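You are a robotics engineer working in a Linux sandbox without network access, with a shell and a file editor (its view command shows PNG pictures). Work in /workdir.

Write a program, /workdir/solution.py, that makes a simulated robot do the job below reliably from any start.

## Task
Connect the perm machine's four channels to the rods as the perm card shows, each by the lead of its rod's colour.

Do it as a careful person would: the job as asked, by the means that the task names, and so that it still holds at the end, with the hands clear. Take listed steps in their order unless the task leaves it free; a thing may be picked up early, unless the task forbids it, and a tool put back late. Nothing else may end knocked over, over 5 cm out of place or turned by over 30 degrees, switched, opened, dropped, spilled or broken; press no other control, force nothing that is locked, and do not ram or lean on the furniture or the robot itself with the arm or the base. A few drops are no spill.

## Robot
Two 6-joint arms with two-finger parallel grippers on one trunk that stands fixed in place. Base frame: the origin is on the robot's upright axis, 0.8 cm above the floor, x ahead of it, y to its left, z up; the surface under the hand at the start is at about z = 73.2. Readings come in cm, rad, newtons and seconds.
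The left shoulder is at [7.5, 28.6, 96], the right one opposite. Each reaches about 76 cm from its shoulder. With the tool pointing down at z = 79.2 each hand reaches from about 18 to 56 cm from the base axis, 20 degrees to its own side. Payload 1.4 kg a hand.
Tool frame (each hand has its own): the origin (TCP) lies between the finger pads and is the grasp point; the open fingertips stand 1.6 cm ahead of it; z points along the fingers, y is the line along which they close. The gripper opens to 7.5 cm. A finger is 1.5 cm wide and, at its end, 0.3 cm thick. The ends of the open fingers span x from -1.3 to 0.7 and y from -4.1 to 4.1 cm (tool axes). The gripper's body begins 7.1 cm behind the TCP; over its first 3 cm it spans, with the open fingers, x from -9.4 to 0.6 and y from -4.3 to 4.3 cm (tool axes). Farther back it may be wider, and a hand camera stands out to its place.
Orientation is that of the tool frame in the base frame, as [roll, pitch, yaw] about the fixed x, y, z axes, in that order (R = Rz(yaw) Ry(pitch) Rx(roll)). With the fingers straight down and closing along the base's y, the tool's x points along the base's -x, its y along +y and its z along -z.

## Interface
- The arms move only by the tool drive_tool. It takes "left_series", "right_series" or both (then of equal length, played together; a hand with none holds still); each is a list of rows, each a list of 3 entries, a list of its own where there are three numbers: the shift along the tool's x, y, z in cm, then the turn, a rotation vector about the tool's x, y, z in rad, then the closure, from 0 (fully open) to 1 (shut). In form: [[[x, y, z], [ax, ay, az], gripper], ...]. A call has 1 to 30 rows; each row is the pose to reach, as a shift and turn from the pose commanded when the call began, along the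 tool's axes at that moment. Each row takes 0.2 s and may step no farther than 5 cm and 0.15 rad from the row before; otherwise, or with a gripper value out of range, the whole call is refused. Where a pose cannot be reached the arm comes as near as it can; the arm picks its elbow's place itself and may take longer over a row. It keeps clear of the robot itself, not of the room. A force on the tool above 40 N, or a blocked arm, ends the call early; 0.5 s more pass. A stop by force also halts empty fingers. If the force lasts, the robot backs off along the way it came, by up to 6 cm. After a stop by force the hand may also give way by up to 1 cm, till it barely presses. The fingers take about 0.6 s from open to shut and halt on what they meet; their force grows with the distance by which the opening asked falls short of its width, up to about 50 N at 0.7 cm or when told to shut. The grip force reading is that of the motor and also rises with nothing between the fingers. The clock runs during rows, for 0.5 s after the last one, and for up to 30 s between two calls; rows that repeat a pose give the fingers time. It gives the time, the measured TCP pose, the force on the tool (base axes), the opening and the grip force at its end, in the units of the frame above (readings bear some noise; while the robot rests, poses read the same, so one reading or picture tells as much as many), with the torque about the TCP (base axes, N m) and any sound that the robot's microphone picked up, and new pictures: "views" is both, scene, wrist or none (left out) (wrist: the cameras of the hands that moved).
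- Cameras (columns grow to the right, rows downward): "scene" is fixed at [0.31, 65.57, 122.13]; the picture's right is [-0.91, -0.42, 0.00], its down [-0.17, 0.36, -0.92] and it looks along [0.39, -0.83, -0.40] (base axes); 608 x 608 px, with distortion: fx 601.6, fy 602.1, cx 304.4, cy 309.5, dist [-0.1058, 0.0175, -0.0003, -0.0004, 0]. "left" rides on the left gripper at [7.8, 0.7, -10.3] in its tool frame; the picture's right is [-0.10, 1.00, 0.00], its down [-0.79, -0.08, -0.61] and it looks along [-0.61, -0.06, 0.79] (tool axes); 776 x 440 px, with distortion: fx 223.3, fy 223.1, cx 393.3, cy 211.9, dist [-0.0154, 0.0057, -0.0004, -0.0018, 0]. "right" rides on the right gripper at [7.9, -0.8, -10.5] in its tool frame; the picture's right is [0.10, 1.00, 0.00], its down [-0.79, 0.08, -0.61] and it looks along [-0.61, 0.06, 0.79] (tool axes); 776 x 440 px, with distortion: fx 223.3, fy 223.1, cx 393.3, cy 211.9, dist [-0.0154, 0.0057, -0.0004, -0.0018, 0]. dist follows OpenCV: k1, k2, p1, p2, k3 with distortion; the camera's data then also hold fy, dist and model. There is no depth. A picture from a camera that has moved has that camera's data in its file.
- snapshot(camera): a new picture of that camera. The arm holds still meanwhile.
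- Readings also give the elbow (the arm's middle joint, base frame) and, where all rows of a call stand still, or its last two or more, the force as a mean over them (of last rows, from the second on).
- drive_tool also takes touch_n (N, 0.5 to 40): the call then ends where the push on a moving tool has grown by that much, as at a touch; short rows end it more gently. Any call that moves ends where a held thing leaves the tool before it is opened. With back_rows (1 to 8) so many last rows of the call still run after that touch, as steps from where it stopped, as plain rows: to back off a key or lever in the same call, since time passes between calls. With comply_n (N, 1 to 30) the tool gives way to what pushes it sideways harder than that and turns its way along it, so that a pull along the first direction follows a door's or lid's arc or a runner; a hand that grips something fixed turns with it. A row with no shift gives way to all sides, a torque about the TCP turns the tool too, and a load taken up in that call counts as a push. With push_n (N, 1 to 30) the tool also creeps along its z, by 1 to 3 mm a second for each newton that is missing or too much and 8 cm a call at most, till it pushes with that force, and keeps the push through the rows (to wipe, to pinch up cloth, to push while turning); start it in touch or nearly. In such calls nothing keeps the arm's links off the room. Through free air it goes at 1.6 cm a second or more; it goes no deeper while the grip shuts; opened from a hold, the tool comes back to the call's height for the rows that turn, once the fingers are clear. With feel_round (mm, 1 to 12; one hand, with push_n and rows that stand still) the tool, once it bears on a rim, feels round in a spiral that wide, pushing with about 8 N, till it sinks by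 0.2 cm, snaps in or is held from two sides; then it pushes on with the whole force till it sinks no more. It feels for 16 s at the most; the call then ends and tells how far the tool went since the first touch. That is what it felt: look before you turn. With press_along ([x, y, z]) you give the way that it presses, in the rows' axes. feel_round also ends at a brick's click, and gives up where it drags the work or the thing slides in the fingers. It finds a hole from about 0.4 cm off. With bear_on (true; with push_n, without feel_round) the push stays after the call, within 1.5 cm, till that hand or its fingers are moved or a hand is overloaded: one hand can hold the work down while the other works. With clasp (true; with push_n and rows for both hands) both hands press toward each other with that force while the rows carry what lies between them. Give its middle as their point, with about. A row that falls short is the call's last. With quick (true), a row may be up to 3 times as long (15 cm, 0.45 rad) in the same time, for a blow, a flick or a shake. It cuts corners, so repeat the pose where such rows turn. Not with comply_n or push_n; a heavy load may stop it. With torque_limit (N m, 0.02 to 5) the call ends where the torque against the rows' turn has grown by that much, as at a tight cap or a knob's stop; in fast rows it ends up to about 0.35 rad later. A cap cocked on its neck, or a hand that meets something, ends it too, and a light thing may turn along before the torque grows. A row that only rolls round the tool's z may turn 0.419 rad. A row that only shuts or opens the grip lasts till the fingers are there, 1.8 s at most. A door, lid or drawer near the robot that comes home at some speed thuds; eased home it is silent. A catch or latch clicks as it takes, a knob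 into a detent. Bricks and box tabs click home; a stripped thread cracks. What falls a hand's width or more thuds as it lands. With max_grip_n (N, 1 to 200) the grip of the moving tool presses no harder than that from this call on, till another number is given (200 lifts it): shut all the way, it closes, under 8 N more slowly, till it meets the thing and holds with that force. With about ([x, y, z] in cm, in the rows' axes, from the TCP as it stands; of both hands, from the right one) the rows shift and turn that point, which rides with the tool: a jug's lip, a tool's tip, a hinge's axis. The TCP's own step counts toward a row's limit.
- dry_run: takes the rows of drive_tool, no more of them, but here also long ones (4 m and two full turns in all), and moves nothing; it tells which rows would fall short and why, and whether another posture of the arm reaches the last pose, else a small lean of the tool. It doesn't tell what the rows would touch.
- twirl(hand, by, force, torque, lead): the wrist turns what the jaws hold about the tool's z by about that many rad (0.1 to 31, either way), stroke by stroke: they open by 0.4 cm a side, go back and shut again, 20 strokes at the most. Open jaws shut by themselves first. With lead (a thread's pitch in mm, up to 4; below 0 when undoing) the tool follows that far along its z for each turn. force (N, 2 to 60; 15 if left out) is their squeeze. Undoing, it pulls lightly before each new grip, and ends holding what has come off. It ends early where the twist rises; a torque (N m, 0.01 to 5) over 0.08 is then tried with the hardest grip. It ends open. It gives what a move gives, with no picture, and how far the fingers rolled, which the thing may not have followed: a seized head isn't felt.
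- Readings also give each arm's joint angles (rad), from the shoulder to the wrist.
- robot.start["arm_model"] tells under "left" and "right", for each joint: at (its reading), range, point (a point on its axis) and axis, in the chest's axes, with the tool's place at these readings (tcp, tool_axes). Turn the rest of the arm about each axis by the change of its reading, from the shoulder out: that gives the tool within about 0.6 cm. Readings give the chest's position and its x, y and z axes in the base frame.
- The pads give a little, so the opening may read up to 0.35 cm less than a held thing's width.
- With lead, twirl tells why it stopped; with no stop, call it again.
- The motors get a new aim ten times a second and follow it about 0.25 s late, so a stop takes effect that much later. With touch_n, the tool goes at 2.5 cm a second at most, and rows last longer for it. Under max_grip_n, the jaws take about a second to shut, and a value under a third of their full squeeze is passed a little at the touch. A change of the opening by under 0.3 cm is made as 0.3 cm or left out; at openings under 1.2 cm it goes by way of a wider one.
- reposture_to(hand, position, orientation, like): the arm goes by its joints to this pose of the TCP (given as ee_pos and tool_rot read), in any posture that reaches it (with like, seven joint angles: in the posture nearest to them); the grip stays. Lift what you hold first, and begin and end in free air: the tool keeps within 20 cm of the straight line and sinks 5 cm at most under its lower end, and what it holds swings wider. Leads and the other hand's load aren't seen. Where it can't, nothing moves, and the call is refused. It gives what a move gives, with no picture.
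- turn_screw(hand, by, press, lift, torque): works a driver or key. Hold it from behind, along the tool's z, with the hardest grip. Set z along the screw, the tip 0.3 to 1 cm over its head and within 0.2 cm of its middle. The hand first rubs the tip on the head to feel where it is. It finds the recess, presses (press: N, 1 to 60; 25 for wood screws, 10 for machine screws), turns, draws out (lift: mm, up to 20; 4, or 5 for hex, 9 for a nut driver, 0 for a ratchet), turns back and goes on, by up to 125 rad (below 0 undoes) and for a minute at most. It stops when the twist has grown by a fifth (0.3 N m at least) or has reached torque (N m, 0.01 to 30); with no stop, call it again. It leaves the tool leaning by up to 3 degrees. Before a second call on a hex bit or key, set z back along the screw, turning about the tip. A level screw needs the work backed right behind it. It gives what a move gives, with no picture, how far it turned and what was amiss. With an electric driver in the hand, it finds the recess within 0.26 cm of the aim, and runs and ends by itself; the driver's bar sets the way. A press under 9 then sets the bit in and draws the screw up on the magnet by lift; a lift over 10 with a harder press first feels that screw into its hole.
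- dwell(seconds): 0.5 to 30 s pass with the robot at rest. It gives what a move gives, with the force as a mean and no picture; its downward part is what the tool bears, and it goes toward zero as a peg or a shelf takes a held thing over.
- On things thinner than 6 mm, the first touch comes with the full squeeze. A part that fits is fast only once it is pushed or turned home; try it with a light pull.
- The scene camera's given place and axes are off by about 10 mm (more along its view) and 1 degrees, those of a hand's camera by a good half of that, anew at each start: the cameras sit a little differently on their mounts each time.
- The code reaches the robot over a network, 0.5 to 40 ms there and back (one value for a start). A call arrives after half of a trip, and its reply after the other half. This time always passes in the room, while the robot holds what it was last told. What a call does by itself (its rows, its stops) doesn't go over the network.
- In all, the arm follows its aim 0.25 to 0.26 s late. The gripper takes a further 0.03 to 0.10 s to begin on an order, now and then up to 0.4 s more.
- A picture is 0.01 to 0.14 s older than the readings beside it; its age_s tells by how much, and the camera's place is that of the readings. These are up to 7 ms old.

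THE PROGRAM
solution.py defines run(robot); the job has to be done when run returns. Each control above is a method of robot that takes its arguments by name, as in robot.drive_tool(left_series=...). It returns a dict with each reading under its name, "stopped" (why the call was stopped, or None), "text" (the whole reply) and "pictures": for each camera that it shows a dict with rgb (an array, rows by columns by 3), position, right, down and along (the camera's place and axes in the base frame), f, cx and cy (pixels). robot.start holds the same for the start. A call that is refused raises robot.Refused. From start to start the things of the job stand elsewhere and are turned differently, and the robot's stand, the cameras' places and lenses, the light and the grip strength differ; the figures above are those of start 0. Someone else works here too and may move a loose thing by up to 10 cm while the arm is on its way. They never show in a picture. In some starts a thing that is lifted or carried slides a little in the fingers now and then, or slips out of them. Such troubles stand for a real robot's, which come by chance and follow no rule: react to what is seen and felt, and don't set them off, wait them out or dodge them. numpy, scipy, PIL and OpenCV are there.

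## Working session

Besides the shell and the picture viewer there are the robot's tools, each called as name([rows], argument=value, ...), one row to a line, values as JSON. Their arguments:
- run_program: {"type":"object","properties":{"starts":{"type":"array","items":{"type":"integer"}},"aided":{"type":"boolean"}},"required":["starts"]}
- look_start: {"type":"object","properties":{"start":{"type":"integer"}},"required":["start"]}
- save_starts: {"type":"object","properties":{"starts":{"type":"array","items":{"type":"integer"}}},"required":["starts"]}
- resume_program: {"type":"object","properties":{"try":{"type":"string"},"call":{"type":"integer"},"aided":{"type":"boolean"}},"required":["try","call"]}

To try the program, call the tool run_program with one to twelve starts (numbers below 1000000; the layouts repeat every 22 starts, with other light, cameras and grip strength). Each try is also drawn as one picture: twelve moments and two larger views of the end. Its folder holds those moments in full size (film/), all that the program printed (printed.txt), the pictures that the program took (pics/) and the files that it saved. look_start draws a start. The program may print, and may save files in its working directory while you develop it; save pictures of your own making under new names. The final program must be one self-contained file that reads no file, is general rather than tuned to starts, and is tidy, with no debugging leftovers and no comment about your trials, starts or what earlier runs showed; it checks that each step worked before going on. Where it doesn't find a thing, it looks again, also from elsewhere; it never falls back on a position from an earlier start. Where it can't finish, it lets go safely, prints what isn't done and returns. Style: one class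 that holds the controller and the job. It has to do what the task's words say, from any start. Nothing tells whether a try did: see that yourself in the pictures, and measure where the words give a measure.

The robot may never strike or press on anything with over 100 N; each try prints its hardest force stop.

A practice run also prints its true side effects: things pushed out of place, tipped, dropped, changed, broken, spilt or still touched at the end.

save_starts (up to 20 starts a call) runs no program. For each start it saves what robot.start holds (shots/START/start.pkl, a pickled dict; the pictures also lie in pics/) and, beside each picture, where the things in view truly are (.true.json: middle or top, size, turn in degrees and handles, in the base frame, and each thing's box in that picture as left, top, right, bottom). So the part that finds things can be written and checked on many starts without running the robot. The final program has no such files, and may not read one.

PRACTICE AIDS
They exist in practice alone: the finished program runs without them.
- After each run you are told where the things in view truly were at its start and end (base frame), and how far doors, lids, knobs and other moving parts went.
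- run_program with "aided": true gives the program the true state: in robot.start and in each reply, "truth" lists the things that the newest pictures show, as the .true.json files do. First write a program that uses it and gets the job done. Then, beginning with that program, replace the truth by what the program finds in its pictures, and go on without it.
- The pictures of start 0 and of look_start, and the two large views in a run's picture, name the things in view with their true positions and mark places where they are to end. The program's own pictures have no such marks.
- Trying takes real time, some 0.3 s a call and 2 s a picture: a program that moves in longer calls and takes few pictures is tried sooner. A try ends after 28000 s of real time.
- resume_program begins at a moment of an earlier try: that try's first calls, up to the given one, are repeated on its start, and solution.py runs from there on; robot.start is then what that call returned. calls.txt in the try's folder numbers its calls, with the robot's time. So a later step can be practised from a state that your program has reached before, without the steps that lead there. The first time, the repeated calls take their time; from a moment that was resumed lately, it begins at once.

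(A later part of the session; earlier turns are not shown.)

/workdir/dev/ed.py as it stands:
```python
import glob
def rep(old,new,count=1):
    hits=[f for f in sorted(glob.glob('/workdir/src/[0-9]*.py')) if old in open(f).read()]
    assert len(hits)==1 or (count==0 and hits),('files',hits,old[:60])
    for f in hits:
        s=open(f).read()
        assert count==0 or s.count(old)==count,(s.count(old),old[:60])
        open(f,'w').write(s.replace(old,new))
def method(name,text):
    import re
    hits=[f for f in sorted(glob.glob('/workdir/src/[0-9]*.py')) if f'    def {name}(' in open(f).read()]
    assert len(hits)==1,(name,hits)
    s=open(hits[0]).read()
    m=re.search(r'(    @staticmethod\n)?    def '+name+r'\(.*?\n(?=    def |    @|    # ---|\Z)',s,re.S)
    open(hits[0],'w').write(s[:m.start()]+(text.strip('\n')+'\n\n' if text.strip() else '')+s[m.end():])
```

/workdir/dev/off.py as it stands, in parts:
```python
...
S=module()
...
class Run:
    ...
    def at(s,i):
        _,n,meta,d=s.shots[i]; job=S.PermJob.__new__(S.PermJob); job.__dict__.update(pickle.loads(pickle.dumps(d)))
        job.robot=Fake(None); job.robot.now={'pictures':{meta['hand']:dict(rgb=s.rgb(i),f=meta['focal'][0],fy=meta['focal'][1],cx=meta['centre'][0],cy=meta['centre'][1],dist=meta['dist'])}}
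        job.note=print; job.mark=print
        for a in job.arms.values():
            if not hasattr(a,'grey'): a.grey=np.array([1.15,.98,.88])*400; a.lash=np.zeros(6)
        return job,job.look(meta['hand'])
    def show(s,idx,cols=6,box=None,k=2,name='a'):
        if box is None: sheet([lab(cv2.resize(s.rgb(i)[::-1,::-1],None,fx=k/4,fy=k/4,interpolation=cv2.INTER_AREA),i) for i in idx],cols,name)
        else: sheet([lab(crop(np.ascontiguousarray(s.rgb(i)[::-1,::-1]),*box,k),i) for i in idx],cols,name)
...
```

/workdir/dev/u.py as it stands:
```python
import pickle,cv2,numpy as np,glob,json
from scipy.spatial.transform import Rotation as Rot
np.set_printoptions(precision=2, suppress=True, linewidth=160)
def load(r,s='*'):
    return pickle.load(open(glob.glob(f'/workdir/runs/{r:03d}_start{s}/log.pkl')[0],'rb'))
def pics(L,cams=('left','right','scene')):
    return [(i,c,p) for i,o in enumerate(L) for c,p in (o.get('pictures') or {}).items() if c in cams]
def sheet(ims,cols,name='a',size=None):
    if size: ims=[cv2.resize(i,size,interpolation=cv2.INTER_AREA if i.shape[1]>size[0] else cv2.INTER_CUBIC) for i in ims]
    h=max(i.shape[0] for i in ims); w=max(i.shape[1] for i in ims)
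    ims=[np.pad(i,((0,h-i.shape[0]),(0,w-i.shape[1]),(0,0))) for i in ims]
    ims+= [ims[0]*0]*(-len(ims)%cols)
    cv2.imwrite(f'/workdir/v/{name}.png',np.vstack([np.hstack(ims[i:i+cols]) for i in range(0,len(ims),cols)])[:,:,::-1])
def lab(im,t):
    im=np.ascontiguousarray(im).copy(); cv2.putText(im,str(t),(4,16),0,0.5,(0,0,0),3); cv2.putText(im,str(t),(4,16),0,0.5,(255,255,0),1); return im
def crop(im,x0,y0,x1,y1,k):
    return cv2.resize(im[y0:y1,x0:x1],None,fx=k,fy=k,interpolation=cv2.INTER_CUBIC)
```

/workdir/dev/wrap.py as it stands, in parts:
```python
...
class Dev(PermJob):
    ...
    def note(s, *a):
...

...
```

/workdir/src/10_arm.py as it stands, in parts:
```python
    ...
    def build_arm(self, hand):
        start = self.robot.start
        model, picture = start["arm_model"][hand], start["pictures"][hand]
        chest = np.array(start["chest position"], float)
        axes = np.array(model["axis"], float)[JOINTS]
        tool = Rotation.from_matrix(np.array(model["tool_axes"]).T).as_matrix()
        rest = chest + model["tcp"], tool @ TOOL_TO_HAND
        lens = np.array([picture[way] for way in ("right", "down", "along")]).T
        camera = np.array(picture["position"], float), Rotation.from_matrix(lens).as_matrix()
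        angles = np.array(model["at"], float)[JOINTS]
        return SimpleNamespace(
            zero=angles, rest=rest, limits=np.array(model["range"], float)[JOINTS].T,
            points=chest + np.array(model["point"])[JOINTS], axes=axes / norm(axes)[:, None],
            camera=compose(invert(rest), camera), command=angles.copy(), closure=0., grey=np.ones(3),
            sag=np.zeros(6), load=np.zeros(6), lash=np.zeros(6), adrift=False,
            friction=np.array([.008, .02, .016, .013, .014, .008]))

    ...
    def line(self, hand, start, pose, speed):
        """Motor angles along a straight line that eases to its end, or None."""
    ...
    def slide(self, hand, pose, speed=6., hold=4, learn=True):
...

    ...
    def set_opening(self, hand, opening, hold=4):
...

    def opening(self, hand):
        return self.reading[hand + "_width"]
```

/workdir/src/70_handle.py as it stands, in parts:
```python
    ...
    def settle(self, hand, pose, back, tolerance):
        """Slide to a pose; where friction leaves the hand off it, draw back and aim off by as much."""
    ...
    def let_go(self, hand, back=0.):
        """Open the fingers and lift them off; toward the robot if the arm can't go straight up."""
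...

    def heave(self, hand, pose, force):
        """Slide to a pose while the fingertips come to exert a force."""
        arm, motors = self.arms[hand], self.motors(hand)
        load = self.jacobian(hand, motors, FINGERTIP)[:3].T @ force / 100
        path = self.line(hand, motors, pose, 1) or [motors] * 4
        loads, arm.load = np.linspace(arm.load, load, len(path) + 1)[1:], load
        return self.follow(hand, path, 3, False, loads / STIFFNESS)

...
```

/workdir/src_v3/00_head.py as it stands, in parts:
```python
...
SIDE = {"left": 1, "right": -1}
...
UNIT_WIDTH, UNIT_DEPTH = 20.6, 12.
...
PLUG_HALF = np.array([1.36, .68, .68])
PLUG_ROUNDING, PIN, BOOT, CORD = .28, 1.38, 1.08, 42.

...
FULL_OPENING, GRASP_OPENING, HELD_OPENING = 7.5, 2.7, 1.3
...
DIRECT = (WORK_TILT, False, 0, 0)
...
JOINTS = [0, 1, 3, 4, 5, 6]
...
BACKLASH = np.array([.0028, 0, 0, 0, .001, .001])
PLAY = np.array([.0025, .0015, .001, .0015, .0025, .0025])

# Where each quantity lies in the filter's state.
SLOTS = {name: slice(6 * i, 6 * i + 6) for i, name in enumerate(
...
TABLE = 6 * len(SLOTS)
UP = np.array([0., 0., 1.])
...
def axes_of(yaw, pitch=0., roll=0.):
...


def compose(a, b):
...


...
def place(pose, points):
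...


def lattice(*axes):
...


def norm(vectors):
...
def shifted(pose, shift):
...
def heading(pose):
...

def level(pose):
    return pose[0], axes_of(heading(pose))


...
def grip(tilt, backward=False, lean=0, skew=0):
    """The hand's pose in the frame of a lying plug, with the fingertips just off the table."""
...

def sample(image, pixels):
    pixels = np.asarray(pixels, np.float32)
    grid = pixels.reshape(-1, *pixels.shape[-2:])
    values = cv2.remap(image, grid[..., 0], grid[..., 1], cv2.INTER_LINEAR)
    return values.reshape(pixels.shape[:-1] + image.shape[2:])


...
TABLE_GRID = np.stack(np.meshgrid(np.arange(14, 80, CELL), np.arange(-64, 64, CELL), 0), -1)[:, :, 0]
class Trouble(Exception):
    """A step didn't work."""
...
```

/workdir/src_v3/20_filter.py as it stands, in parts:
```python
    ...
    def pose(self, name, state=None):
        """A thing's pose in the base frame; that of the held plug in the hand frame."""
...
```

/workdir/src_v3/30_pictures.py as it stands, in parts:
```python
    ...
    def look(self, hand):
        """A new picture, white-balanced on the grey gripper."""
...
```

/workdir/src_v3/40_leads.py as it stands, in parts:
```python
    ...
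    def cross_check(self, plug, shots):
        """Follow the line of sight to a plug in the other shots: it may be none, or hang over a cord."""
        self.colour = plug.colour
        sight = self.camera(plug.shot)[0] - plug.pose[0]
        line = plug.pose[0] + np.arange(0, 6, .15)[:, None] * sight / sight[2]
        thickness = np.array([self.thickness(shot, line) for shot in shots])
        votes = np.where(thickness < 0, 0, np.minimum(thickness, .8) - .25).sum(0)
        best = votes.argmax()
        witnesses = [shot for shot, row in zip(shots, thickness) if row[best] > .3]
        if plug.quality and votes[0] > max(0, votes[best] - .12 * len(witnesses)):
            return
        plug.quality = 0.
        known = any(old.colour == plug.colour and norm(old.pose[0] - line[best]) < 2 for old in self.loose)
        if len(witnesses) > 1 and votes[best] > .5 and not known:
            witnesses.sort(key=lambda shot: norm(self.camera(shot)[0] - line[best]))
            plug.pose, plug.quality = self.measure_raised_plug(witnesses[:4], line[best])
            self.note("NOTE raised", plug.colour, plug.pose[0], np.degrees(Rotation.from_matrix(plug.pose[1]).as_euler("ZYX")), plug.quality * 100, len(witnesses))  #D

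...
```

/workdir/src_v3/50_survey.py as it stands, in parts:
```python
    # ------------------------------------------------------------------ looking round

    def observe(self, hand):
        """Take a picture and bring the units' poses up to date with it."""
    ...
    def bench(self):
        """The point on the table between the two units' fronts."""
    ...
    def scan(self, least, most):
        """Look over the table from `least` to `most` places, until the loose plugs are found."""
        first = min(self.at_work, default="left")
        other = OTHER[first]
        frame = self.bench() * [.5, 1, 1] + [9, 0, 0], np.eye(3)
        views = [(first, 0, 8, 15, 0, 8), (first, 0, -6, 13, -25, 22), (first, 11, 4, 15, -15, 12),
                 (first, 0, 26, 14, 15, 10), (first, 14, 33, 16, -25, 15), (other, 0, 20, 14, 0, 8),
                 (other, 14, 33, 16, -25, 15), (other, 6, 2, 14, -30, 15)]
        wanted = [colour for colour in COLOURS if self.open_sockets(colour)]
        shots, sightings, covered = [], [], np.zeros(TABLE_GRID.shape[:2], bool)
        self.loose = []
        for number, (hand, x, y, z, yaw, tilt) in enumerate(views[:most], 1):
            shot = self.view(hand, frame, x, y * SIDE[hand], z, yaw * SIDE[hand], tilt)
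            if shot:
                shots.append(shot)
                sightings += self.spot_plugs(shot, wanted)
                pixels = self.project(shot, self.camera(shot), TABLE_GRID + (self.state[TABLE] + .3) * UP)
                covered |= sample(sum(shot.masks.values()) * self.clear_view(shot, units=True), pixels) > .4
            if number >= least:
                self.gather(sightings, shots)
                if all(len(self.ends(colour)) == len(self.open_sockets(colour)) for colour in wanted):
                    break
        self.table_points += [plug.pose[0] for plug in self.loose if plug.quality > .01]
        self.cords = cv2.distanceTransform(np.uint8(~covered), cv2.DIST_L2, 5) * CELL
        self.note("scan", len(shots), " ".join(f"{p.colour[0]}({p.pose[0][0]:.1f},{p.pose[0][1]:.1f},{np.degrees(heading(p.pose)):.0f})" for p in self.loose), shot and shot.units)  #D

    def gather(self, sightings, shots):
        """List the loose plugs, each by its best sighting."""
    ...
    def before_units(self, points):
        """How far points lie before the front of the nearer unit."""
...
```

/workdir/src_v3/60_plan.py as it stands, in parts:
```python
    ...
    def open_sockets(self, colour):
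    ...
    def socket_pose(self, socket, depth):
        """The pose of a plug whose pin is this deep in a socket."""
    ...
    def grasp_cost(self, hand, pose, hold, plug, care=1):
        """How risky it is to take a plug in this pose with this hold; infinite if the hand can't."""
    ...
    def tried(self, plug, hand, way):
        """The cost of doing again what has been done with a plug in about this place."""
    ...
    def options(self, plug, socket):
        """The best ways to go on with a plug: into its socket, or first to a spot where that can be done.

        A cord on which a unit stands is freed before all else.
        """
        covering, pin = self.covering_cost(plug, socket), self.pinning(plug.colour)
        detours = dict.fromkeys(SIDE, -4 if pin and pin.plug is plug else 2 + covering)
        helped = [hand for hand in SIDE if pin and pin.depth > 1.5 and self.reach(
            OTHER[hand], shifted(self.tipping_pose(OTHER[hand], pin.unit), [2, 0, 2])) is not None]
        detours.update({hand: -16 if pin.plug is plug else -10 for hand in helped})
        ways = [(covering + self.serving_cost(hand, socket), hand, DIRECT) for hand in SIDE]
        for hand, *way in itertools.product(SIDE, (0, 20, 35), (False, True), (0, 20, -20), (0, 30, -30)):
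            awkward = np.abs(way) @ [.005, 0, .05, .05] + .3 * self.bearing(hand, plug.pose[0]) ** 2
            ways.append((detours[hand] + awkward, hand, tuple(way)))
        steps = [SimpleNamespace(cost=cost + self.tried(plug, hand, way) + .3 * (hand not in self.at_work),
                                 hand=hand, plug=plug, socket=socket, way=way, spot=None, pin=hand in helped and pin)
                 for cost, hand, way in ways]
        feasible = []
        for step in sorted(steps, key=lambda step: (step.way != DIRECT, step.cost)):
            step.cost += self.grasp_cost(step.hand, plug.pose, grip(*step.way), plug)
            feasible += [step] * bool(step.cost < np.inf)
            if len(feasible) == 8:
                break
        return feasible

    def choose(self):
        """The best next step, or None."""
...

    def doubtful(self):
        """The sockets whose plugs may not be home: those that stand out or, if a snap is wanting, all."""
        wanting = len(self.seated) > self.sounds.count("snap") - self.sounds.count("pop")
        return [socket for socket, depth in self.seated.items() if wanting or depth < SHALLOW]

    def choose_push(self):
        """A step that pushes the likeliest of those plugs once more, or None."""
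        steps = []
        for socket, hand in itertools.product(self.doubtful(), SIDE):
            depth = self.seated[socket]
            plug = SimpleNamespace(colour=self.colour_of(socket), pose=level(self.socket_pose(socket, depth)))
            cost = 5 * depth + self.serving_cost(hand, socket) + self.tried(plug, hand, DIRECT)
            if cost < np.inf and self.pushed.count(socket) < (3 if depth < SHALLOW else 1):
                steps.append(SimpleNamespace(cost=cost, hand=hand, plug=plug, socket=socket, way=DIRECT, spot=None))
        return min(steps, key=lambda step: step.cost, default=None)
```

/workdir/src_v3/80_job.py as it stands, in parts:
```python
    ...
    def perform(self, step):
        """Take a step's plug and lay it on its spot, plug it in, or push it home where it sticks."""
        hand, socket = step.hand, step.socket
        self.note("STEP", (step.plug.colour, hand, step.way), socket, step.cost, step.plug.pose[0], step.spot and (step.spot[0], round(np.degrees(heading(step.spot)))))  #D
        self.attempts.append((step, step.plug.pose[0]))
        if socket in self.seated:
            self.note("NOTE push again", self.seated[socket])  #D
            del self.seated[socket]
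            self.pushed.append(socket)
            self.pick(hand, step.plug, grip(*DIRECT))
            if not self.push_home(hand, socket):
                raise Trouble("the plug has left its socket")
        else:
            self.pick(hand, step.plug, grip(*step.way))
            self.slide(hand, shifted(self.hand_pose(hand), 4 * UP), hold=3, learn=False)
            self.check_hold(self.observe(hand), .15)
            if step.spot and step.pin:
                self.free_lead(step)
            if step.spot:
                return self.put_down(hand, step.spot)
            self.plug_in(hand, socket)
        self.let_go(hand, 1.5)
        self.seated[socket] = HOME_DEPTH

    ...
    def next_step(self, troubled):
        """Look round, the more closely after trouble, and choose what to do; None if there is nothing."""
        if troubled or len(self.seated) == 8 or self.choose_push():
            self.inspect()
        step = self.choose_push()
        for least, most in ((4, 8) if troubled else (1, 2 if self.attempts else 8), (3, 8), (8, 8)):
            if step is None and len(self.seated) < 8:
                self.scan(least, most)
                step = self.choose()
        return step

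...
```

```bash
cd /workdir/dev; cat steps.py off.py wrap.py | head -150; python steps.py 024 240; ls ../runs/024_start240
```

```text
import sys,glob,re
for d in sorted(glob.glob(f'/workdir/runs/{int(sys.argv[1]):03d}_start{sys.argv[2] if len(sys.argv)>2 else "*"}')):
    o=d.split('/')[-1]+':'
    for l in open(d+'/notes.txt'):
        h=re.match(r'\[(c\d+) (p-?\d+)',l); h=h and h.group(1)+h.group(2)
        if '] STEP' in l:
            m=re.search(r"\('(\w)\w+', '(\w)\w+', \((.*?)\)\) \('(\w)\w+', (\d)",l)
            if m: o+=f" {m[1]}{m[2].upper()}{m[4]}{m[5]}"+('' if m[3].startswith('45') else '~'+m[3].replace(', False, ','f').replace(', True, ','b'))
            else: o+=' '+l.strip()[:90]
        elif 'TROUBLE' in l: o+=f" [{h} {l.split('TROUBLE ')[1].strip()}]"
        elif 'SOUND' in l: s=l.split("'")[3]; o+='✓' if s=='snap' else f'<{s} {h}>'
        elif 'STOP' in l: o+=f"<{'blk' if 'blocked' in l else 'force' if 'limit' in l else 'reach' if 'None' in l else 'LEFT TOOL' if 'left the tool' in l else l.split('STOP')[1][:90]} {h}>"
        elif 'HELD again' in l: o+=f'(h {h})'
        elif 'NOTE raised' in l: o+='' if o.endswith('^') else '^'
        elif 'NOTE haul' in l: o+='H'
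        elif 'NO STEP' in l or 'Error' in l or 'Trouble' in l or 'NOTE' in l: o+=' !!'+l.strip()[:120]
    print(o[:1300])
from u import *
import types,time
def module():
    m=types.ModuleType('sol'); exec(compile(''.join(open(f).read() for f in sorted(glob.glob('/workdir/src/[0-9]*.py'))),'sol','exec'),m.__dict__); return m
S=module()
class Fake:
    def __init__(s,start): s.start=start
    def snapshot(s,camera): return s.now
def overlay(job,shot,frame,state=None,k=4,pad=15):
    state=job.state if state is None else state
    P,n,t,_=job.outlines(shot,frame,state); uv=job.project(shot,job.camera(shot,frame,state),P)
    if not len(uv): uv=np.array([[388,200.]])
    x0,y0=np.maximum(uv.min(0)-pad,0).astype(int); x1,y1=(uv.max(0)+pad).astype(int)
    im=crop(np.clip(shot.rgb,0,255).astype(np.uint8),x0,y0,x1,y1,k)
    for u in uv: cv2.circle(im,tuple(((u-[x0,y0]+.5)*k).astype(int)),1,(255,0,255),-1)
    return im[::-1,::-1]
class Run:
    def __init__(s,r,st='*'):
        s.dir=sorted(glob.glob(f'/workdir/runs/{r:03d}_start{st}'))[0]; s.log=pickle.load(open(s.dir+'/log.pkl','rb'))
        s.shots=[e for e in s.log if e[0]=='shot']; s.moves=[e for e in s.log if e[0]=='move']
        fs=[f for f in glob.glob(s.dir+'/pics/*.png') if 'scene' not in f]
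        s.files=sorted(fs,key=lambda f:int(f.split('/')[-1].split('_')[0]))[-len(s.shots):]
    def rgb(s,i): return cv2.imread(s.files[i])[:,:,::-1]
    def at(s,i):
        _,n,meta,d=s.shots[i]; job=S.PermJob.__new__(S.PermJob); job.__dict__.update(pickle.loads(pickle.dumps(d)))
        job.robot=Fake(None); job.robot.now={'pictures':{meta['hand']:dict(rgb=s.rgb(i),f=meta['focal'][0],fy=meta['focal'][1],cx=meta['centre'][0],cy=meta['centre'][1],dist=meta['dist'])}}
        job.note=print; job.mark=print
        for a in job.arms.values():
            if not hasattr(a,'grey'): a.grey=np.array([1.15,.98,.88])*400; a.lash=np.zeros(6)
        return job,job.look(meta['hand'])
    def show(s,idx,cols=6,box=None,k=2,name='a'):
        if box is None: sheet([lab(cv2.resize(s.rgb(i)[::-1,::-1],None,fx=k/4,fy=k/4,interpolation=cv2.INTER_AREA),i) for i in idx],cols,name)
        else: sheet([lab(crop(np.ascontiguousarray(s.rgb(i)[::-1,::-1]),*box,k),i) for i in idx],cols,name)
NEAR=(310,180,470,320)


import pickle, copy, time, traceback
np.set_printoptions(precision=2, suppress=True, linewidth=200)


class Tap:
    def __init__(s, robot):
        s.r = robot; s.start = robot.start; s.Refused = robot.Refused; s.n = 0

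    def __getattr__(s, name):
        def call(**kw):
            s.n += 1
            return getattr(s.r, name)(**kw)
        return call


class Dev(PermJob):
    def __init__(s, robot, saved=None):
        s.log = []; s.text = []; s.npic = 0
        if saved:
            s.__dict__.update(saved); s.robot = Tap(robot); s.robot.n = saved['calls']
        else:
            super().__init__(Tap(robot))
        s.mark('start')

    def frozen(s):
        d = {k: v for k, v in s.__dict__.items() if k not in ('robot', 'log', 'text', 'npic')}
        d['reading'] = {k: v for k, v in s.reading.items() if k != 'pictures'}
        d['calls'] = s.robot.n
        return copy.deepcopy(d)

    def note(s, *a):
        s.text.append(f"[c{s.robot.n} p{s.npic - 1} {s.reading['time_s']:.0f}s] " + ' '.join(f'{x:.2f}' if isinstance(x, (float, np.floating)) else str(x) for x in a))

    def mark(s, tag):
        s.note('MARK', tag); s.log.append(('mark', s.robot.n, s.frozen()))

    def look(s, hand):
        shot = super().look(hand); s.npic += 1
        d = s.frozen(); d.pop('cords', None)
        s.log.append(('shot', s.robot.n, {k: v for k, v in shot.__dict__.items() if k not in ('rgb', 'smooth', 'masks')}, d))
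        return shot

    def take(s, reply):
        super().take(reply)
        if reply.get('stopped') or 'out of reach' in reply['text']:
            s.note('STOP', reply.get('stopped'), [k for k in reply if 'reach' in k])
        extra = {k: v for k, v in reply.items() if 'sound' in k or 'hear' in k}
        if extra: s.note('SOUND', extra)
        s.log.append(('move', s.robot.n, {k: v for k, v in reply.items() if k not in ('pictures',)},
                      {h: (a.command.copy(), a.sag.copy(), a.friction.copy()) for h, a in s.arms.items()}))

    def save(s):
        pickle.dump(s.log, open('log.pkl', 'wb')); open('notes.txt', 'w').write('\n'.join(s.text) + '\n')


def run(robot):
    job = Dev(robot, SAVED and pickle.loads(__import__('zlib').decompress(__import__('base64').b64decode(SAVED))))
    try:
        experiment(job)
    except Exception:
        job.note(traceback.format_exc()); print(traceback.format_exc()[-600:])
    finally:
        job.save()
024_start240: bRh2~0f0, 0 bRh2✓ yRh3✓ rRm3✓ rRh1✓ yRm2✓ gRh0~0f0, 0 bRm0✓ gRh0✓
calls.txt
film
film.png
log.pkl
notes.txt
pics
printed.txt
solution.py
```

```bash
cd /workdir/dev; grep -E "scan|STEP" ../runs/024_start240/notes.txt | cut -c1-220; cat film.py; python - <<'E'
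from off import *
R=Run(24,240); n=len(R.shots); print(n)
R.show([n-8,n-7,n-6,n-1],2,k=4)
E
```

```text
[c30 p13 68s] scan 1 b(34.7,-22.3,-104) r(27.6,1.8,101) y(38.3,-36.9,-99) r(35.6,-43.7,-81) g(40.4,7.6,99) y(35.6,8.8,92) g(49.1,-37.7,-76) b(39.6,23.4,83) ['machine', 'holder']
[c30 p13 68s] STEP ('blue', 'right', (0, False, 0, 0)) ('holder', 2) 3.24 [ 34.74 -22.34  73.61] (array([ 36.  , -29.06,  73.54]), -60)
[c44 p17 100s] scan 1 b(36.2,-29.1,-66) r(27.6,1.9,101) y(38.3,-37.0,-99) r(35.5,-43.7,-80) g(40.4,7.7,99) y(35.7,8.9,97) b(38.9,15.9,79) g(49.0,-37.7,-77) ['machine', 'holder']
[c44 p17 100s] STEP ('blue', 'right', (45, False, 0, 0)) ('holder', 2) 1.20 [ 36.17 -29.11  73.63] None
[c78 p29 161s] scan 1 r(27.5,1.9,101) y(38.2,-37.0,-98) r(35.5,-43.7,-81) g(40.4,7.7,99) y(35.6,8.9,96) b(38.8,14.5,76) g(48.9,-37.7,-77) ['machine', 'holder']
[c78 p29 161s] STEP ('yellow', 'right', (45, False, 0, 0)) ('holder', 3) 1.44 [ 38.21 -36.96  73.55] None
[c114 p42 227s] scan 1 r(27.5,1.9,101) r(35.4,-43.7,-80) y(36.2,8.9,97) g(40.3,7.7,98) b(38.8,14.5,76) g(48.9,-37.8,-76) ['machine', 'holder']
[c114 p42 227s] STEP ('red', 'right', (45, False, 0, 0)) ('machine', 3) 2.37 [27.45  1.89 73.61] None
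[c148 p54 289s] scan 1 r(35.0,-42.3,-78) g(40.3,7.7,99) y(36.2,8.9,97) b(38.8,14.6,75) g(48.6,-37.8,-77) ['machine', 'holder']
[c148 p54 289s] STEP ('red', 'right', (45, False, 0, 0)) ('holder', 1) 2.53 [ 35.04 -42.34  73.48] None
[c183 p67 352s] scan 1 g(40.2,7.7,99) g(48.7,-37.8,-77) b(38.7,14.6,75) y(36.1,8.9,97) ['machine', 'holder']
[c183 p67 352s] STEP ('yellow', 'right', (45, False, 0, 0)) ('machine', 2) 3.78 [36.11  8.95 73.49] None
[c217 p77 415s] scan 1 b(38.1,12.2,68) g(40.2,7.7,99) g(48.6,-37.8,-78) ['machine', 'holder']
[c217 p77 415s] STEP ('green', 'right', (0, False, 0, 0)) ('holder', 0) 3.94 [ 48.61 -37.78  73.46] (array([ 42.  , -47.15,  73.5 ]), -80)
[c231 p81 444s] scan 1 b(38.1,12.2,68) g(42.0,-47.1,-83) g(41.4,-1.0,91) ['machine', 'holder']
[c231 p81 444s] STEP ('blue', 'right', (45, False, 0, 0)) ('machine', 0) 6.15 [38.14 12.21 73.5 ] None
[c260 p91 497s] scan 1 g(41.3,-1.0,90) g(42.0,-47.1,-83) ['machine', 'holder']
[c260 p91 497s] STEP ('green', 'right', (45, False, 0, 0)) ('holder', 0) 5.54 [ 41.99 -47.08  73.52] None
[c299 p106 562s] scan 1 g(43.4,3.4,67) ['machine', 'holder']
[c305 p109 571s] scan 3 g(43.4,3.4,68) ['machine', 'holder']
[c322 p117 609s] scan 8 g(43.4,3.4,67) ['machine']
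[c335 p123 638s] scan 4 g(43.3,3.4,67) ['machine', 'holder']
[c341 p126 649s] scan 3 g(43.3,3.4,68) ['machine', 'holder']
[c358 p134 687s] scan 8 g(43.4,3.4,68) ['machine']
from u import *
import sys
ims=[]
for a in sys.argv[2:]:
    st,ks=a.split(':'); fs=sorted(glob.glob(f'/workdir/runs/{int(sys.argv[1]):03d}_start{st}/film/*.png'))
    ims+=[lab(cv2.imread(fs[int(k)])[:,120:520,::-1],st+' '+fs[int(k)].split('/')[-1]) for k in ks.split(',')]
sheet(ims,4)
135
```

View /workdir/v/a.png

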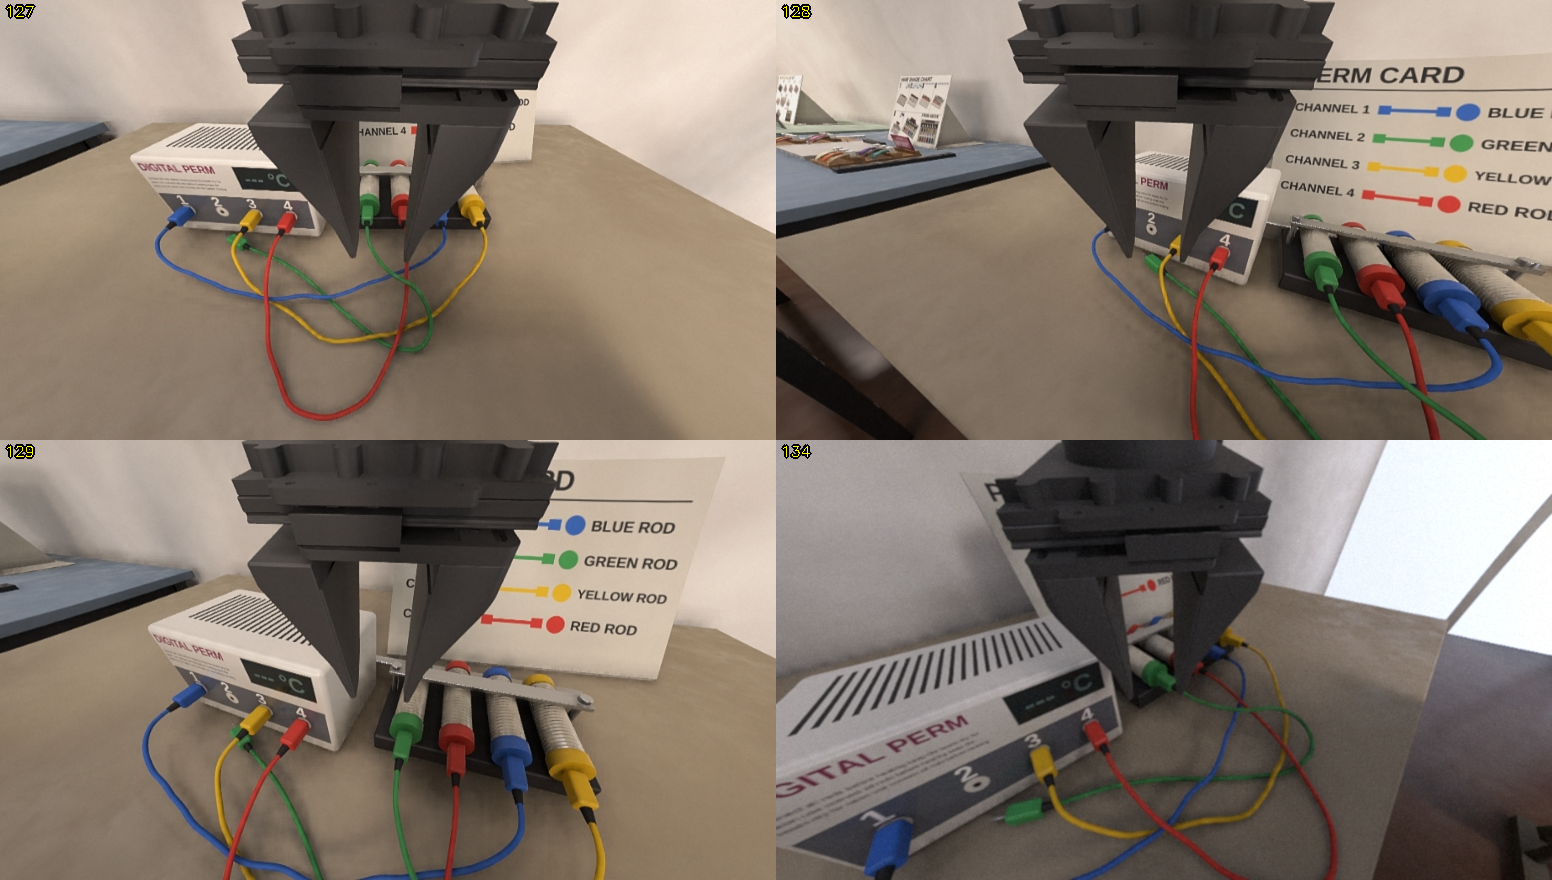

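View /workdir/runs/024_start240/film.png

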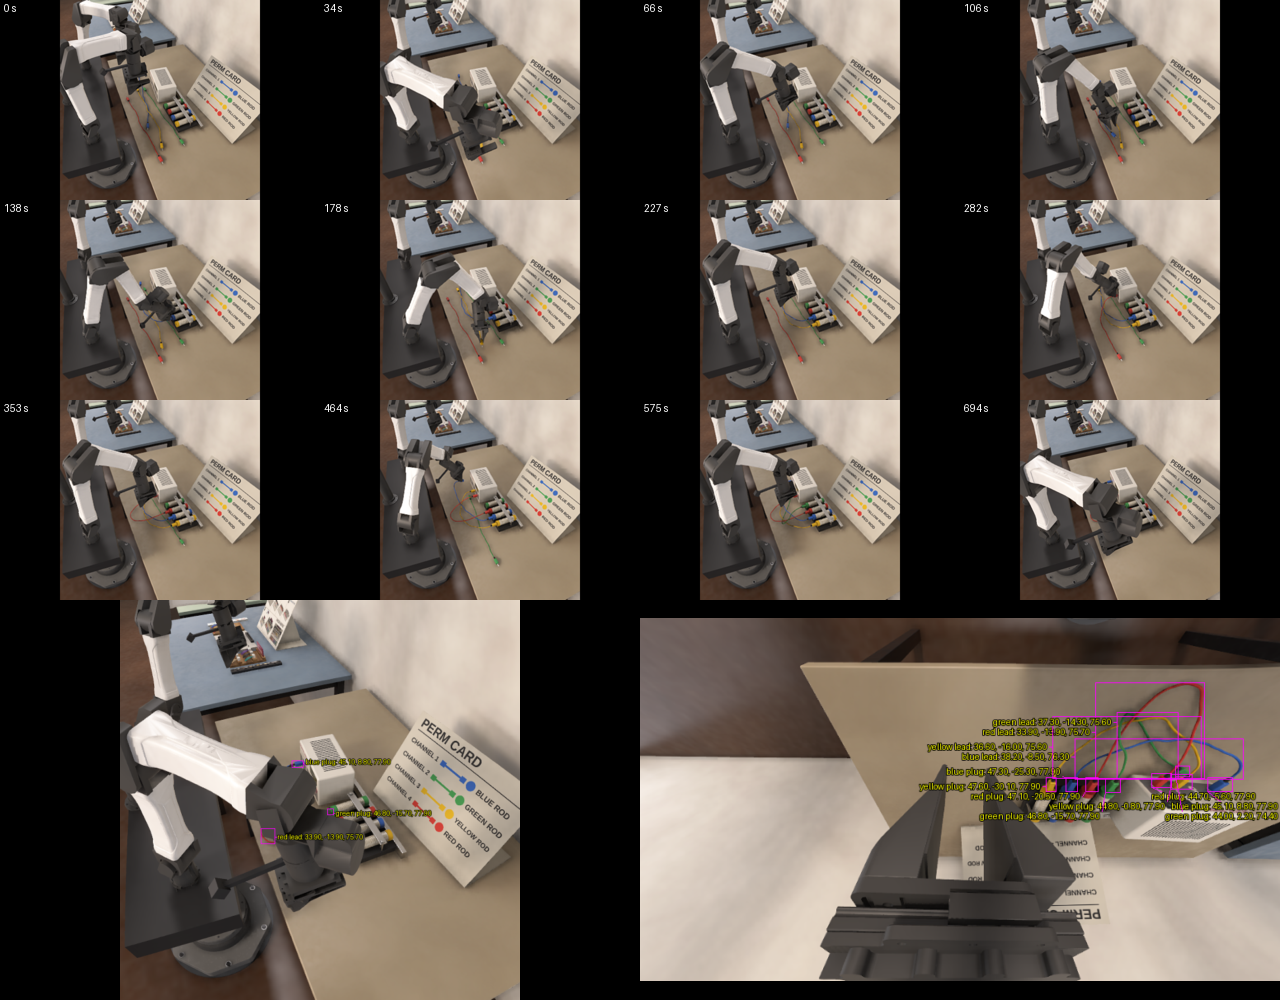

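```bash
cd /workdir; cp -r src src_v4; cd dev; python - <<'E'
from off import *
import glob
for r in (23,24):
  for d in sorted(glob.glob(f'/workdir/runs/{r:03d}_start*')):
    R=Run(r,d.split('start')[1]); o=[]
    for _,n,rep,_ in R.moves:
        for h in ('left','right'):
            q=np.array(rep[h+'_joint angles'])[S.JOINTS]
            if q[2]>2.55: o.append((q[2],n,h,q,rep['stopped'] is not None or 'meet' in rep['text']))
    o.sort(key=lambda x:-x[0])
    print(d[-8:],len(o),[ (x[1],x[2][0],x[3].round(2).tolist(),x[4]) for x in o[:2]])
job,_=R.at(0); print(job.arms['left'].limits)
E
grep -E "scan|STEP|TROUBLE|hover" ../runs/024_start77/notes.txt | cut -c1-200 | head -40
```

```text
_start13 5 [(236, 'r', [-0.05, 0.36, 2.64, -0.33, 2.22, 0.81], False), (237, 'r', [-0.05, 0.36, 2.64, -0.33, 2.22, 0.82], False)]
3_start2 0 []
_start21 0 []
3_start6 0 []
3_start7 1 [(376, 'r', [0.03, 0.17, 2.56, -0.39, 1.62, 0.05], False)]
3_start9 0 []
start100 40 [(360, 'r', [0.25, -0.29, 2.78, 0.31, 2.26, 1.03], False), (420, 'r', [-0.11, 0.3, 2.78, -0.49, 2.15, 0.73], False)]
start124 0 []
start147 0 []
start170 20 [(19, 'r', [0.07, 0.15, 2.63, -0.42, 1.68, 0.04], False), (228, 'r', [-0.2, 0.4, 2.62, -0.26, 2.33, 1.0], False)]
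start193 0 []
start216 2 [(259, 'l', [0.3, 0.16, 2.55, -0.39, 1.77, 0.19], False), (260, 'l', [0.3, 0.17, 2.55, -0.39, 1.76, 0.18], False)]
start240 0 []
start242 0 []
_start54 0 []
_start77 0 []
[[-2.58 -1.54  0.03 -1.54  0.03 -2.06]
 [ 3.02  2.06  3.05  1.54  3.11  2.06]]
[c30 p13 61s] scan 2 r(34.1,-14.4,-89) y(44.5,15.2,102) b(39.3,-18.2,-94) g(51.4,-9.8,-80) r(33.0,32.1,92) b(42.8,28.1,86) y(55.2,-29.7,-75) g(43.9,35.8,96) ['machine', 'holder']
[c30 p13 61s] STEP ('red', 'left', (45, False, 0, 0)) ('holder', 1) 6.93 [ 34.09 -14.42  74.36] None
[c34 p14 76s] hover [-0.32 -0.11  0.14] 0.67
[c65 p25 129s] scan 2 y(44.3,15.2,104) r(33.1,28.4,95) b(39.2,-18.2,-93) b(42.6,28.2,85) g(43.8,35.9,98) ['machine', 'holder']
[c65 p25 129s] STEP ('yellow', 'right', (45, False, 0, 0)) ('machine', 2) 2.25 [44.34 15.19 74.26] None
[c69 p26 145s] hover [-0.59  0.32  0.11] 0.27
[c115 p44 215s] scan 2 b(39.1,-18.1,-94) r(33.3,27.8,97) b(42.7,28.1,84) y(54.2,-26.5,-58) g(43.8,35.8,96) g(51.4,-9.8,-79) ['machine', 'holder']
[c115 p44 215s] STEP ('blue', 'left', (45, False, 0, 0)) ('machine', 0) 1.69 [42.67 28.08 74.43] None
[c119 p45 230s] hover [-0.16  0.19  0.03] 0.73
[c159 p60 296s] scan 2 r(33.2,27.6,97) b(39.5,-19.1,-85) g(43.7,35.9,98) y(54.3,-26.2,-56) ['machine', 'holder']
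[c159 p60 296s] STEP ('red', 'right', (45, False, 0, 0)) ('machine', 3) 1.40 [33.22 27.58 74.57] None
[c163 p61 313s] hover [-0.47 -0.02  0.02] -0.44
[c193 p71 364s] scan 2 b(39.4,-19.0,-87) y(54.2,-26.4,-58) g(43.7,35.9,97) g(51.3,-9.7,-80) ['machine', 'holder']
[c193 p71 364s] STEP ('green', 'left', (45, False, 0, 0)) ('machine', 1) 2.78 [43.69 35.94 74.52] None
[c197 p72 380s] hover [-0.23  0.16 -0.01] 2.39
[c197 p72 380s] TROUBLE the plug can't be taken as it lies
[c213 p78 418s] scan 4 b(39.4,-18.9,-87) y(54.3,-26.4,-58) g(51.4,-9.8,-81) g(43.1,35.2,99) ['machine', 'holder']
[c213 p78 418s] STEP ('green', 'left', (45, False, 0, 0)) ('machine', 1) 3.69 [43.09 35.19 74.74] None
[c217 p79 433s] hover [ 0.39  0.84 -0.13] 0.50
[c217 p79 433s] TROUBLE the plug can't be taken as it lies
[c233 p85 472s] scan 4 b(39.3,-18.9,-88) y(54.3,-26.5,-58) g(51.3,-9.8,-81) g(43.7,35.8,98) ['machine', 'holder']
[c233 p85 472s] STEP ('green', 'left', (0, False, 0, 0)) ('machine', 1) 3.88 [43.69 35.84 74.53] (array([39.61, 39.3 , 74.54]), 80)
[c237 p86 485s] hover [-0.18  0.22 -0.03] 1.55
[c249 p89 508s] scan 1 g(50.4,-4.9,-69) b(39.4,-19.1,-86) g(39.7,39.5,82) y(54.2,-26.2,-56) ['machine', 'holder']
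[c249 p89 508s] STEP ('green', 'left', (45, False, 0, 0)) ('machine', 1) 1.41 [39.73 39.45 74.49] None
[c251 p90 515s] hover [0.01 0.49 0.06] 1.41
[c304 p109 602s] scan 2 b(39.5,-19.1,-84) g(51.5,-4.8,-34) ['machine', 'holder']
[c304 p109 602s] STEP ('green', 'left', (45, False, 0, 0)) ('holder', 0) 1.43 [51.53 -4.77 74.56] None
[c306 p110 607s] hover [ 0.05 -0.05 -0.06] 1.15
[c342 p124 659s] scan 1 b(39.1,-17.7,-76) y(53.7,-25.4,-53) ['machine', 'holder']
[c342 p124 659s] STEP ('blue', 'right', (0, False, 0, 0)) ('holder', 2) 2.68 [ 39.09 -17.68  74.56] (array([ 41.58, -12.67,  74.56]), -40)
[c346 p125 672s] hover [-0.13  0.07 -0.05] -0.50
[c358 p128 694s] scan 1 b(41.8,-13.3,-49) y(53.7,-25.5,-54) ['machine', 'holder']
[c358 p128 694s] STEP ('blue', 'right', (45, False, 0, 0)) ('holder', 2) 0.48 [ 41.84 -13.34  74.59] None
[c360 p129 699s] hover [ 0.01 -0.05 -0.01] -0.66
[c391 p140 752s] scan 1 y(53.6,-25.4,-54) ['machine', 'holder']
[c391 p140 752s] STEP ('yellow', 'right', (45, False, 0, 0)) ('holder', 3) 0.45 [ 53.62 -25.45  74.61] None
[c393 p141 757s] hover [ 0.14 -0.18 -0.12] 0.19
```

```bash
cd /workdir/dev; python - <<'E'
from ed import *
rep('''PLAY = np.array([.0025, .0015, .001, .0015, .0025, .0025])
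''','''PLAY = np.array([.0025, .0015, .001, .0015, .0025, .0025])
ELBOW_FOLD = 2.71
''')
rep('''        angles = np.array(model["at"], float)[JOINTS]
        return SimpleNamespace(
            zero=angles, rest=rest, limits=np.array(model["range"], float)[JOINTS].T,
''','''        angles, limits = np.array(model["at"], float)[JOINTS], np.array(model["range"], float)[JOINTS].T
        limits[1, 2] = ELBOW_FOLD
        return SimpleNamespace(
            zero=angles, rest=rest, limits=limits,
''')
rep('''        if len(witnesses) > 1 and votes[best] > .5 and not known:''','''        if len(witnesses) > 1 and votes[best] > .5 and not known and self.before_units(line[best]) > -UNIT_DEPTH:''')
E
grep -E "raised" ../runs/024_start*/notes.txt ../runs/023_start*/notes.txt | cut -c1-170 | awk '{print}' | head -30; python - <<'E'
import sys; sys.path.insert(0,'/workdir/dev')
from off import *
R=Run(24,100); job,_=R.at(len(R.shots)-1); print(job.pose('holder')[0], job.before_units(np.array([66,-26.6,80])))
E
```

```text
../runs/024_start100/notes.txt:[c309 p112 571s] NOTE raised red [ 68.74 -30.41  78.43] [177.76   0.     0.  ] 0.00 2
../runs/024_start100/notes.txt:[c309 p112 571s] NOTE raised red [ 66.82 -29.61  79.41] [-110.43    0.      0.  ] 0.00 2
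../runs/024_start100/notes.txt:[c309 p112 571s] NOTE raised red [ 65.64 -26.45  80.17] [165.38 -22.36   0.  ] 0.90 2
../runs/024_start100/notes.txt:[c324 p119 604s] NOTE raised red [ 26.19 -34.6   74.82] [-59.55   0.     0.  ] 0.88 2
../runs/024_start100/notes.txt:[c324 p119 604s] NOTE raised red [ 66.7  -29.51  79.3 ] [-166.92   13.18    0.  ] 0.00 3
../runs/024_start100/notes.txt:[c324 p119 604s] NOTE raised red [ 67.13 -29.65  79.19] [-110.05    0.      0.  ] 0.00 3
../runs/024_start100/notes.txt:[c324 p119 604s] NOTE raised red [ 66.11 -26.46  79.82] [158.93 -22.29   0.  ] 1.00 3
../runs/024_start100/notes.txt:[c324 p119 604s] NOTE raised red [ 65.57 -29.28  79.8 ] [142.56  12.47   0.  ] 0.00 3
../runs/024_start100/notes.txt:[c337 p125 638s] NOTE raised red [ 26.11 -34.62  74.89] [-59.33   0.     0.  ] 0.87 2
../runs/024_start100/notes.txt:[c337 p125 638s] NOTE raised red [ 69.33 -30.68  77.98] [-112.5    0.     0. ] 0.00 2
../runs/024_start100/notes.txt:[c337 p125 638s] NOTE raised red [ 67.76 -29.91  78.82] [-110.22    0.      0.  ] 0.00 2
../runs/024_start100/notes.txt:[c359 p133 677s] NOTE raised red [ 67.36 -29.99  79.01] [-119.61    0.      0.  ] 0.00 2
../runs/024_start100/notes.txt:[c379 p140 714s] NOTE raised red [ 67.02 -29.83  79.22] [-110.31    0.      0.  ] 0.00 2
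../runs/024_start100/notes.txt:[c415 p152 786s] NOTE raised red [ 69.41 -30.37  78.07] [-118.54    0.      0.  ] 0.00 2
../runs/024_start100/notes.txt:[c415 p152 786s] NOTE raised red [ 67.25 -29.87  79.09] [-111.03    0.      0.  ] 0.00 2
../runs/024_start100/notes.txt:[c415 p152 786s] NOTE raised red [ 66.02 -26.64  79.89] [164.06 -22.1    0.  ] 0.95 2
../runs/024_start100/notes.txt:[c437 p160 831s] NOTE raised red [ 68.15 -29.88  78.41] [-115.74    0.      0.  ] 0.00 2
../runs/024_start100/notes.txt:[c437 p160 831s] NOTE raised red [ 67.66 -29.78  78.8 ] [-109.83    0.      0.  ] 0.00 2
../runs/024_start100/notes.txt:[c437 p160 831s] NOTE raised red [ 65.96 -26.56  79.87] [169.98 -21.75   0.  ] 1.00 2
../runs/024_start170/notes.txt:[c32 p14 73s] NOTE raised blue [33.41 17.79 74.  ] [82.14 14.26  0.  ] 0.70 3
../runs/024_start170/notes.txt:[c34 p15 78s] NOTE raised blue [33.36 18.1  73.67] [69.07 19.65  0.  ] 0.00 3
../runs/024_start170/notes.txt:[c34 p15 78s] NOTE raised blue [33.42 18.65 73.39] [76.38 17.69 -0.  ] 0.78 3
../runs/024_start170/notes.txt:[c36 p16 83s] NOTE raised blue [33.41 18.44 73.94] [83.78  0.    0.  ] 0.78 4
../runs/024_start170/notes.txt:[c36 p16 83s] NOTE raised blue [ 27.64 -26.58  73.07] [-94.09  23.21   0.  ] 0.00 2
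../runs/024_start170/notes.txt:[c39 p17 94s] NOTE raised blue [33.48 18.47 73.57] [74.09 16.08 -0.  ] 0.75 5
../runs/024_start77/notes.txt:[c213 p78 418s] NOTE raised green [43.09 35.19 74.74] [98.96  0.    0.  ] 0.84 3
[ 45.99 -27.7   73.97] -19.76914858169279
```

```bash
cd /workdir/dev; python - <<'E'
from ed import *
rep('''def sample(image, pixels):''','''def new_step(cost, hand, plug, socket, way=DIRECT, spot=None, pin=None, towed=False):
    return SimpleNamespace(cost=cost, hand=hand, plug=plug, socket=socket, way=way, spot=spot, pin=pin, towed=towed)


def sample(image, pixels):''')
rep('''        steps = [SimpleNamespace(cost=cost + self.tried(plug, hand, way) + .3 * (hand not in self.at_work),
                                 hand=hand, plug=plug, socket=socket, way=way, spot=None, pin=hand in helped and pin)
                 for cost, hand, way in ways]
''','''        steps = [new_step(cost + self.tried(plug, hand, way) + .3 * (hand not in self.at_work),
                          hand, plug, socket, way, pin=hand in helped and pin) for cost, hand, way in ways]
''')
rep('''                steps.append(SimpleNamespace(cost=cost, hand=hand, plug=plug, socket=socket, way=DIRECT, spot=None))''',
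'''                steps.append(new_step(cost, hand, plug, socket))''')
rep('''    # ------------------------------------------------------------------ looking round
''','''    def cord_pieces(self, shots):
        """Poses along the cord of the current colour, where it lies fairly straight on the table."""
        points, votes = TABLE_GRID + (self.state[TABLE] + CORD_RADIUS) * UP, 0
        for shot in shots:
            thickness = self.thickness(shot, points)
            votes += np.where(thickness < 0, 0, np.where(ndimage.maximum_filter(thickness, 3) > 0, 1, -1))
        cord, pieces = points[votes > len(shots) / 5] + (PLUG_HALF[2] - CORD_RADIUS) * UP, []
        for point in cord[::len(cord) // 200 + 3]:
            near = cord[norm(cord - point) < 2]
            if len(near) > 20 and all(norm(near.mean(0) - old[0]) > .5 for old in pieces):
                spread, ways = np.linalg.eigh(np.cov(near[:, :2].T))
                if spread[1] > 4 * spread[0]:
                    pieces.append((near.mean(0), axes_of(np.arctan2(ways[1, 1], ways[0, 1]))))
        return pieces

    # ------------------------------------------------------------------ looking round
''')
rep('''    def doubtful(self):''','''    def tows(self, colour, shots):
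        """The ways to take a lead by its cord and haul its plug to where the fingers have room."""
        self.colour = colour
        pieces, sockets = self.cord_pieces(shots), self.sockets(colour)
        fast = next((self.socket_pose(socket, 0)[0] for socket in sockets if socket in self.seated), self.bench())
        ends = [plug.pose[0] for plug, _ in self.ends(colour)]
        ends = ends or sorted((piece[0] for piece in pieces), key=lambda point: -norm(point - fast))[:1]
        for end, piece in itertools.product(ends, pieces):
            cord = SimpleNamespace(colour=colour, pose=facing(piece, end - piece[0]))
            length = norm(end - piece[0])
            goal = place(cord.pose, [-np.clip(length + 2, 8, 16), 0, 0])
            goal[0] = max(30, min(goal[0], self.bench()[0] - 14))
            room = self.room(place(cord.pose, lattice((-1, 0, 1), (-2, 2), [0]))).min()
            for hand, *way in itertools.product(SIDE, (20, 0, 40), (False, True)):
                cost = .1 * abs(length - 7) - min(room, 1) + self.tried(cord, hand, way)
                yield new_step(cost, hand, cord, sockets[0], way, (goal, cord.pose[1]), towed=True)

    def choose_tow(self, shots):
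        """A step for a plug that can't be taken or doesn't show, or None."""
        steps = [step for colour in self.card if self.open_sockets(colour) for step in self.tows(colour, shots)]
        for step in sorted(steps, key=lambda step: step.cost):
            if all(self.grasp_cost(step.hand, pose, grip(*step.way), None) < .6
                   for pose in (step.plug.pose, step.spot)):
                return step
        return None

    def doubtful(self):''')
rep('''def level(pose):''','''def facing(pose, way):
    """A level pose, turned half round if it points against this way."""
    return pose[0], pose[1] @ axes_of(np.pi * (pose[1][:, 0] @ way < 0))


def level(pose):''')
rep('''PLUG_ROUNDING, PIN, BOOT, CORD = .28, 1.38, 1.08, 42.''','''PLUG_ROUNDING, PIN, BOOT, CORD, CORD_RADIUS = .28, 1.38, 1.08, 42., .25''')
rep('''    def heave(self, hand, pose, force):''','''    def tow(self, step):
        """Take a cord off the table and haul it along."""
        hand, pose, hold = step.hand, step.plug.pose, shifted(grip(*step.way), -.35 * UP)
        self.colour = step.plug.colour
        self.arms[hand].closure = 1 - GRASP_OPENING / FULL_OPENING
        for move, height in ((self.travel, 6), (self.slide, 2.5)):
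            if not move(hand, shifted(compose(pose, hold), height * UP)):
                raise Trouble("the hand didn't get over the cord")
            near = [piece[0] for piece in self.cord_pieces([self.observe(hand)]) if norm(piece[0] - pose[0]) < 2.5]
            if not near:
                raise Trouble("the cord isn't where it was")
            self.note("cord", near[norm(near - pose[0]).argmin()] - pose[0])  #D
            pose = near[norm(near - pose[0]).argmin()], pose[1]
        self.settle(hand, compose(pose, hold), 1.6 * UP, .6)
        self.set_opening(hand, 0, 5)
        self.note("cord width", self.opening(hand), self.look(hand) and "")  #D
        if not .1 < self.opening(hand) < 3 * CORD_RADIUS:
            raise Trouble("the fingers didn't shut on the cord alone")
        for place_, height in ((pose, 2), (step.spot, 2), (step.spot, .8)):
            if not self.slide(hand, shifted(compose(place_, hold), height * UP), hold=2):
                raise Trouble("its cord can't be hauled along")
        self.note("towed", self.opening(hand), self.reading[hand + "_force"], self.look(hand) and "")  #D
        self.let_go(hand)

    def heave(self, hand, pose, force):'''.replace('place_','spot'))
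rep('''        if socket in self.seated:
            self.note("NOTE push again"''','''        if step.towed:
            self.note("NOTE tow")  #D
            return self.tow(step)
        if socket in self.seated:
            self.note("NOTE push again"''')
rep('''                self.scan(least, most)
                step = self.choose()
        return step''','''                shots = self.scan(least, most)
                step = self.choose()
        return step or (self.choose_tow(shots) if shots else None)''')
rep('''        step = self.choose_push()
        for least''','''        step, shots = self.choose_push(), []
        for least''')
rep('''shot and shot.units)  #D
''','''shot and shot.units)  #D
        return shots
''')
E
cat > t20.py <<'E'
from off import *
R=Run(24,240); n=len(R.shots)
shots=[R.at(i)[1] for i in range(n-8,n)]
job,_=R.at(n-1)
job.cords=[e for e in R.log if e[0]=='mark'][-1][2]['cords']; job.loose=[e for e in R.log if e[0]=='mark'][-1][2]['loose']
for c in S.COLOURS:
    job.colour=c; t=time.time(); P=job.cord_pieces(shots); print(c,len(P),round(time.time()-t,2),[(round(p[0][0]),round(p[0][1])) for p in P][::2])
t=time.time(); s=job.choose_tow(shots); print(time.time()-t,s.cost,s.hand,s.way,s.plug.pose[0],np.degrees(S.heading(s.plug.pose)),s.spot[0])
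E
python t20.py; grep "MARK step" ../runs/024_start240/notes.txt
```

```text
red 12 0.32 [(28, -17), (27, -16), (27, -15), (26, -14), (26, -12), (27, -11)]
green 36 0.34 [(32, -19), (32, -18), (33, -16), (34, -15), (35, -13), (35, -12), (36, -11), (37, -10), (38, -8), (39, -7), (40, -6), (40, -5), (41, -4), (41, -3), (42, -2), (42, 0), (42, 1), (43, 2)]
blue 12 0.36 [(37, -11), (36, -10), (36, -9), (36, -7), (36, -6), (36, -5)]
yellow 21 0.38 [(33, -19), (33, -17), (33, -16), (32, -15), (32, -14), (32, -13), (32, -12), (33, -11), (33, -9), (34, -8), (34, -7)]
0.5179078578948975 0.3310203505150602 right [40, False] [39.63 -6.18 73.55] 60.45619981186214 [ 33.08 -16.89  73.55]
[c28 p12 66s] MARK step
[c42 p16 96s] MARK step
[c76 p28 157s] MARK step
[c112 p41 222s] MARK step
[c146 p53 285s] MARK step
[c181 p66 348s] MARK step
[c215 p76 411s] MARK step
[c229 p80 438s] MARK step
[c258 p90 492s] MARK step
[c297 p105 557s] MARK step
[c322 p117 609s] MARK step
```

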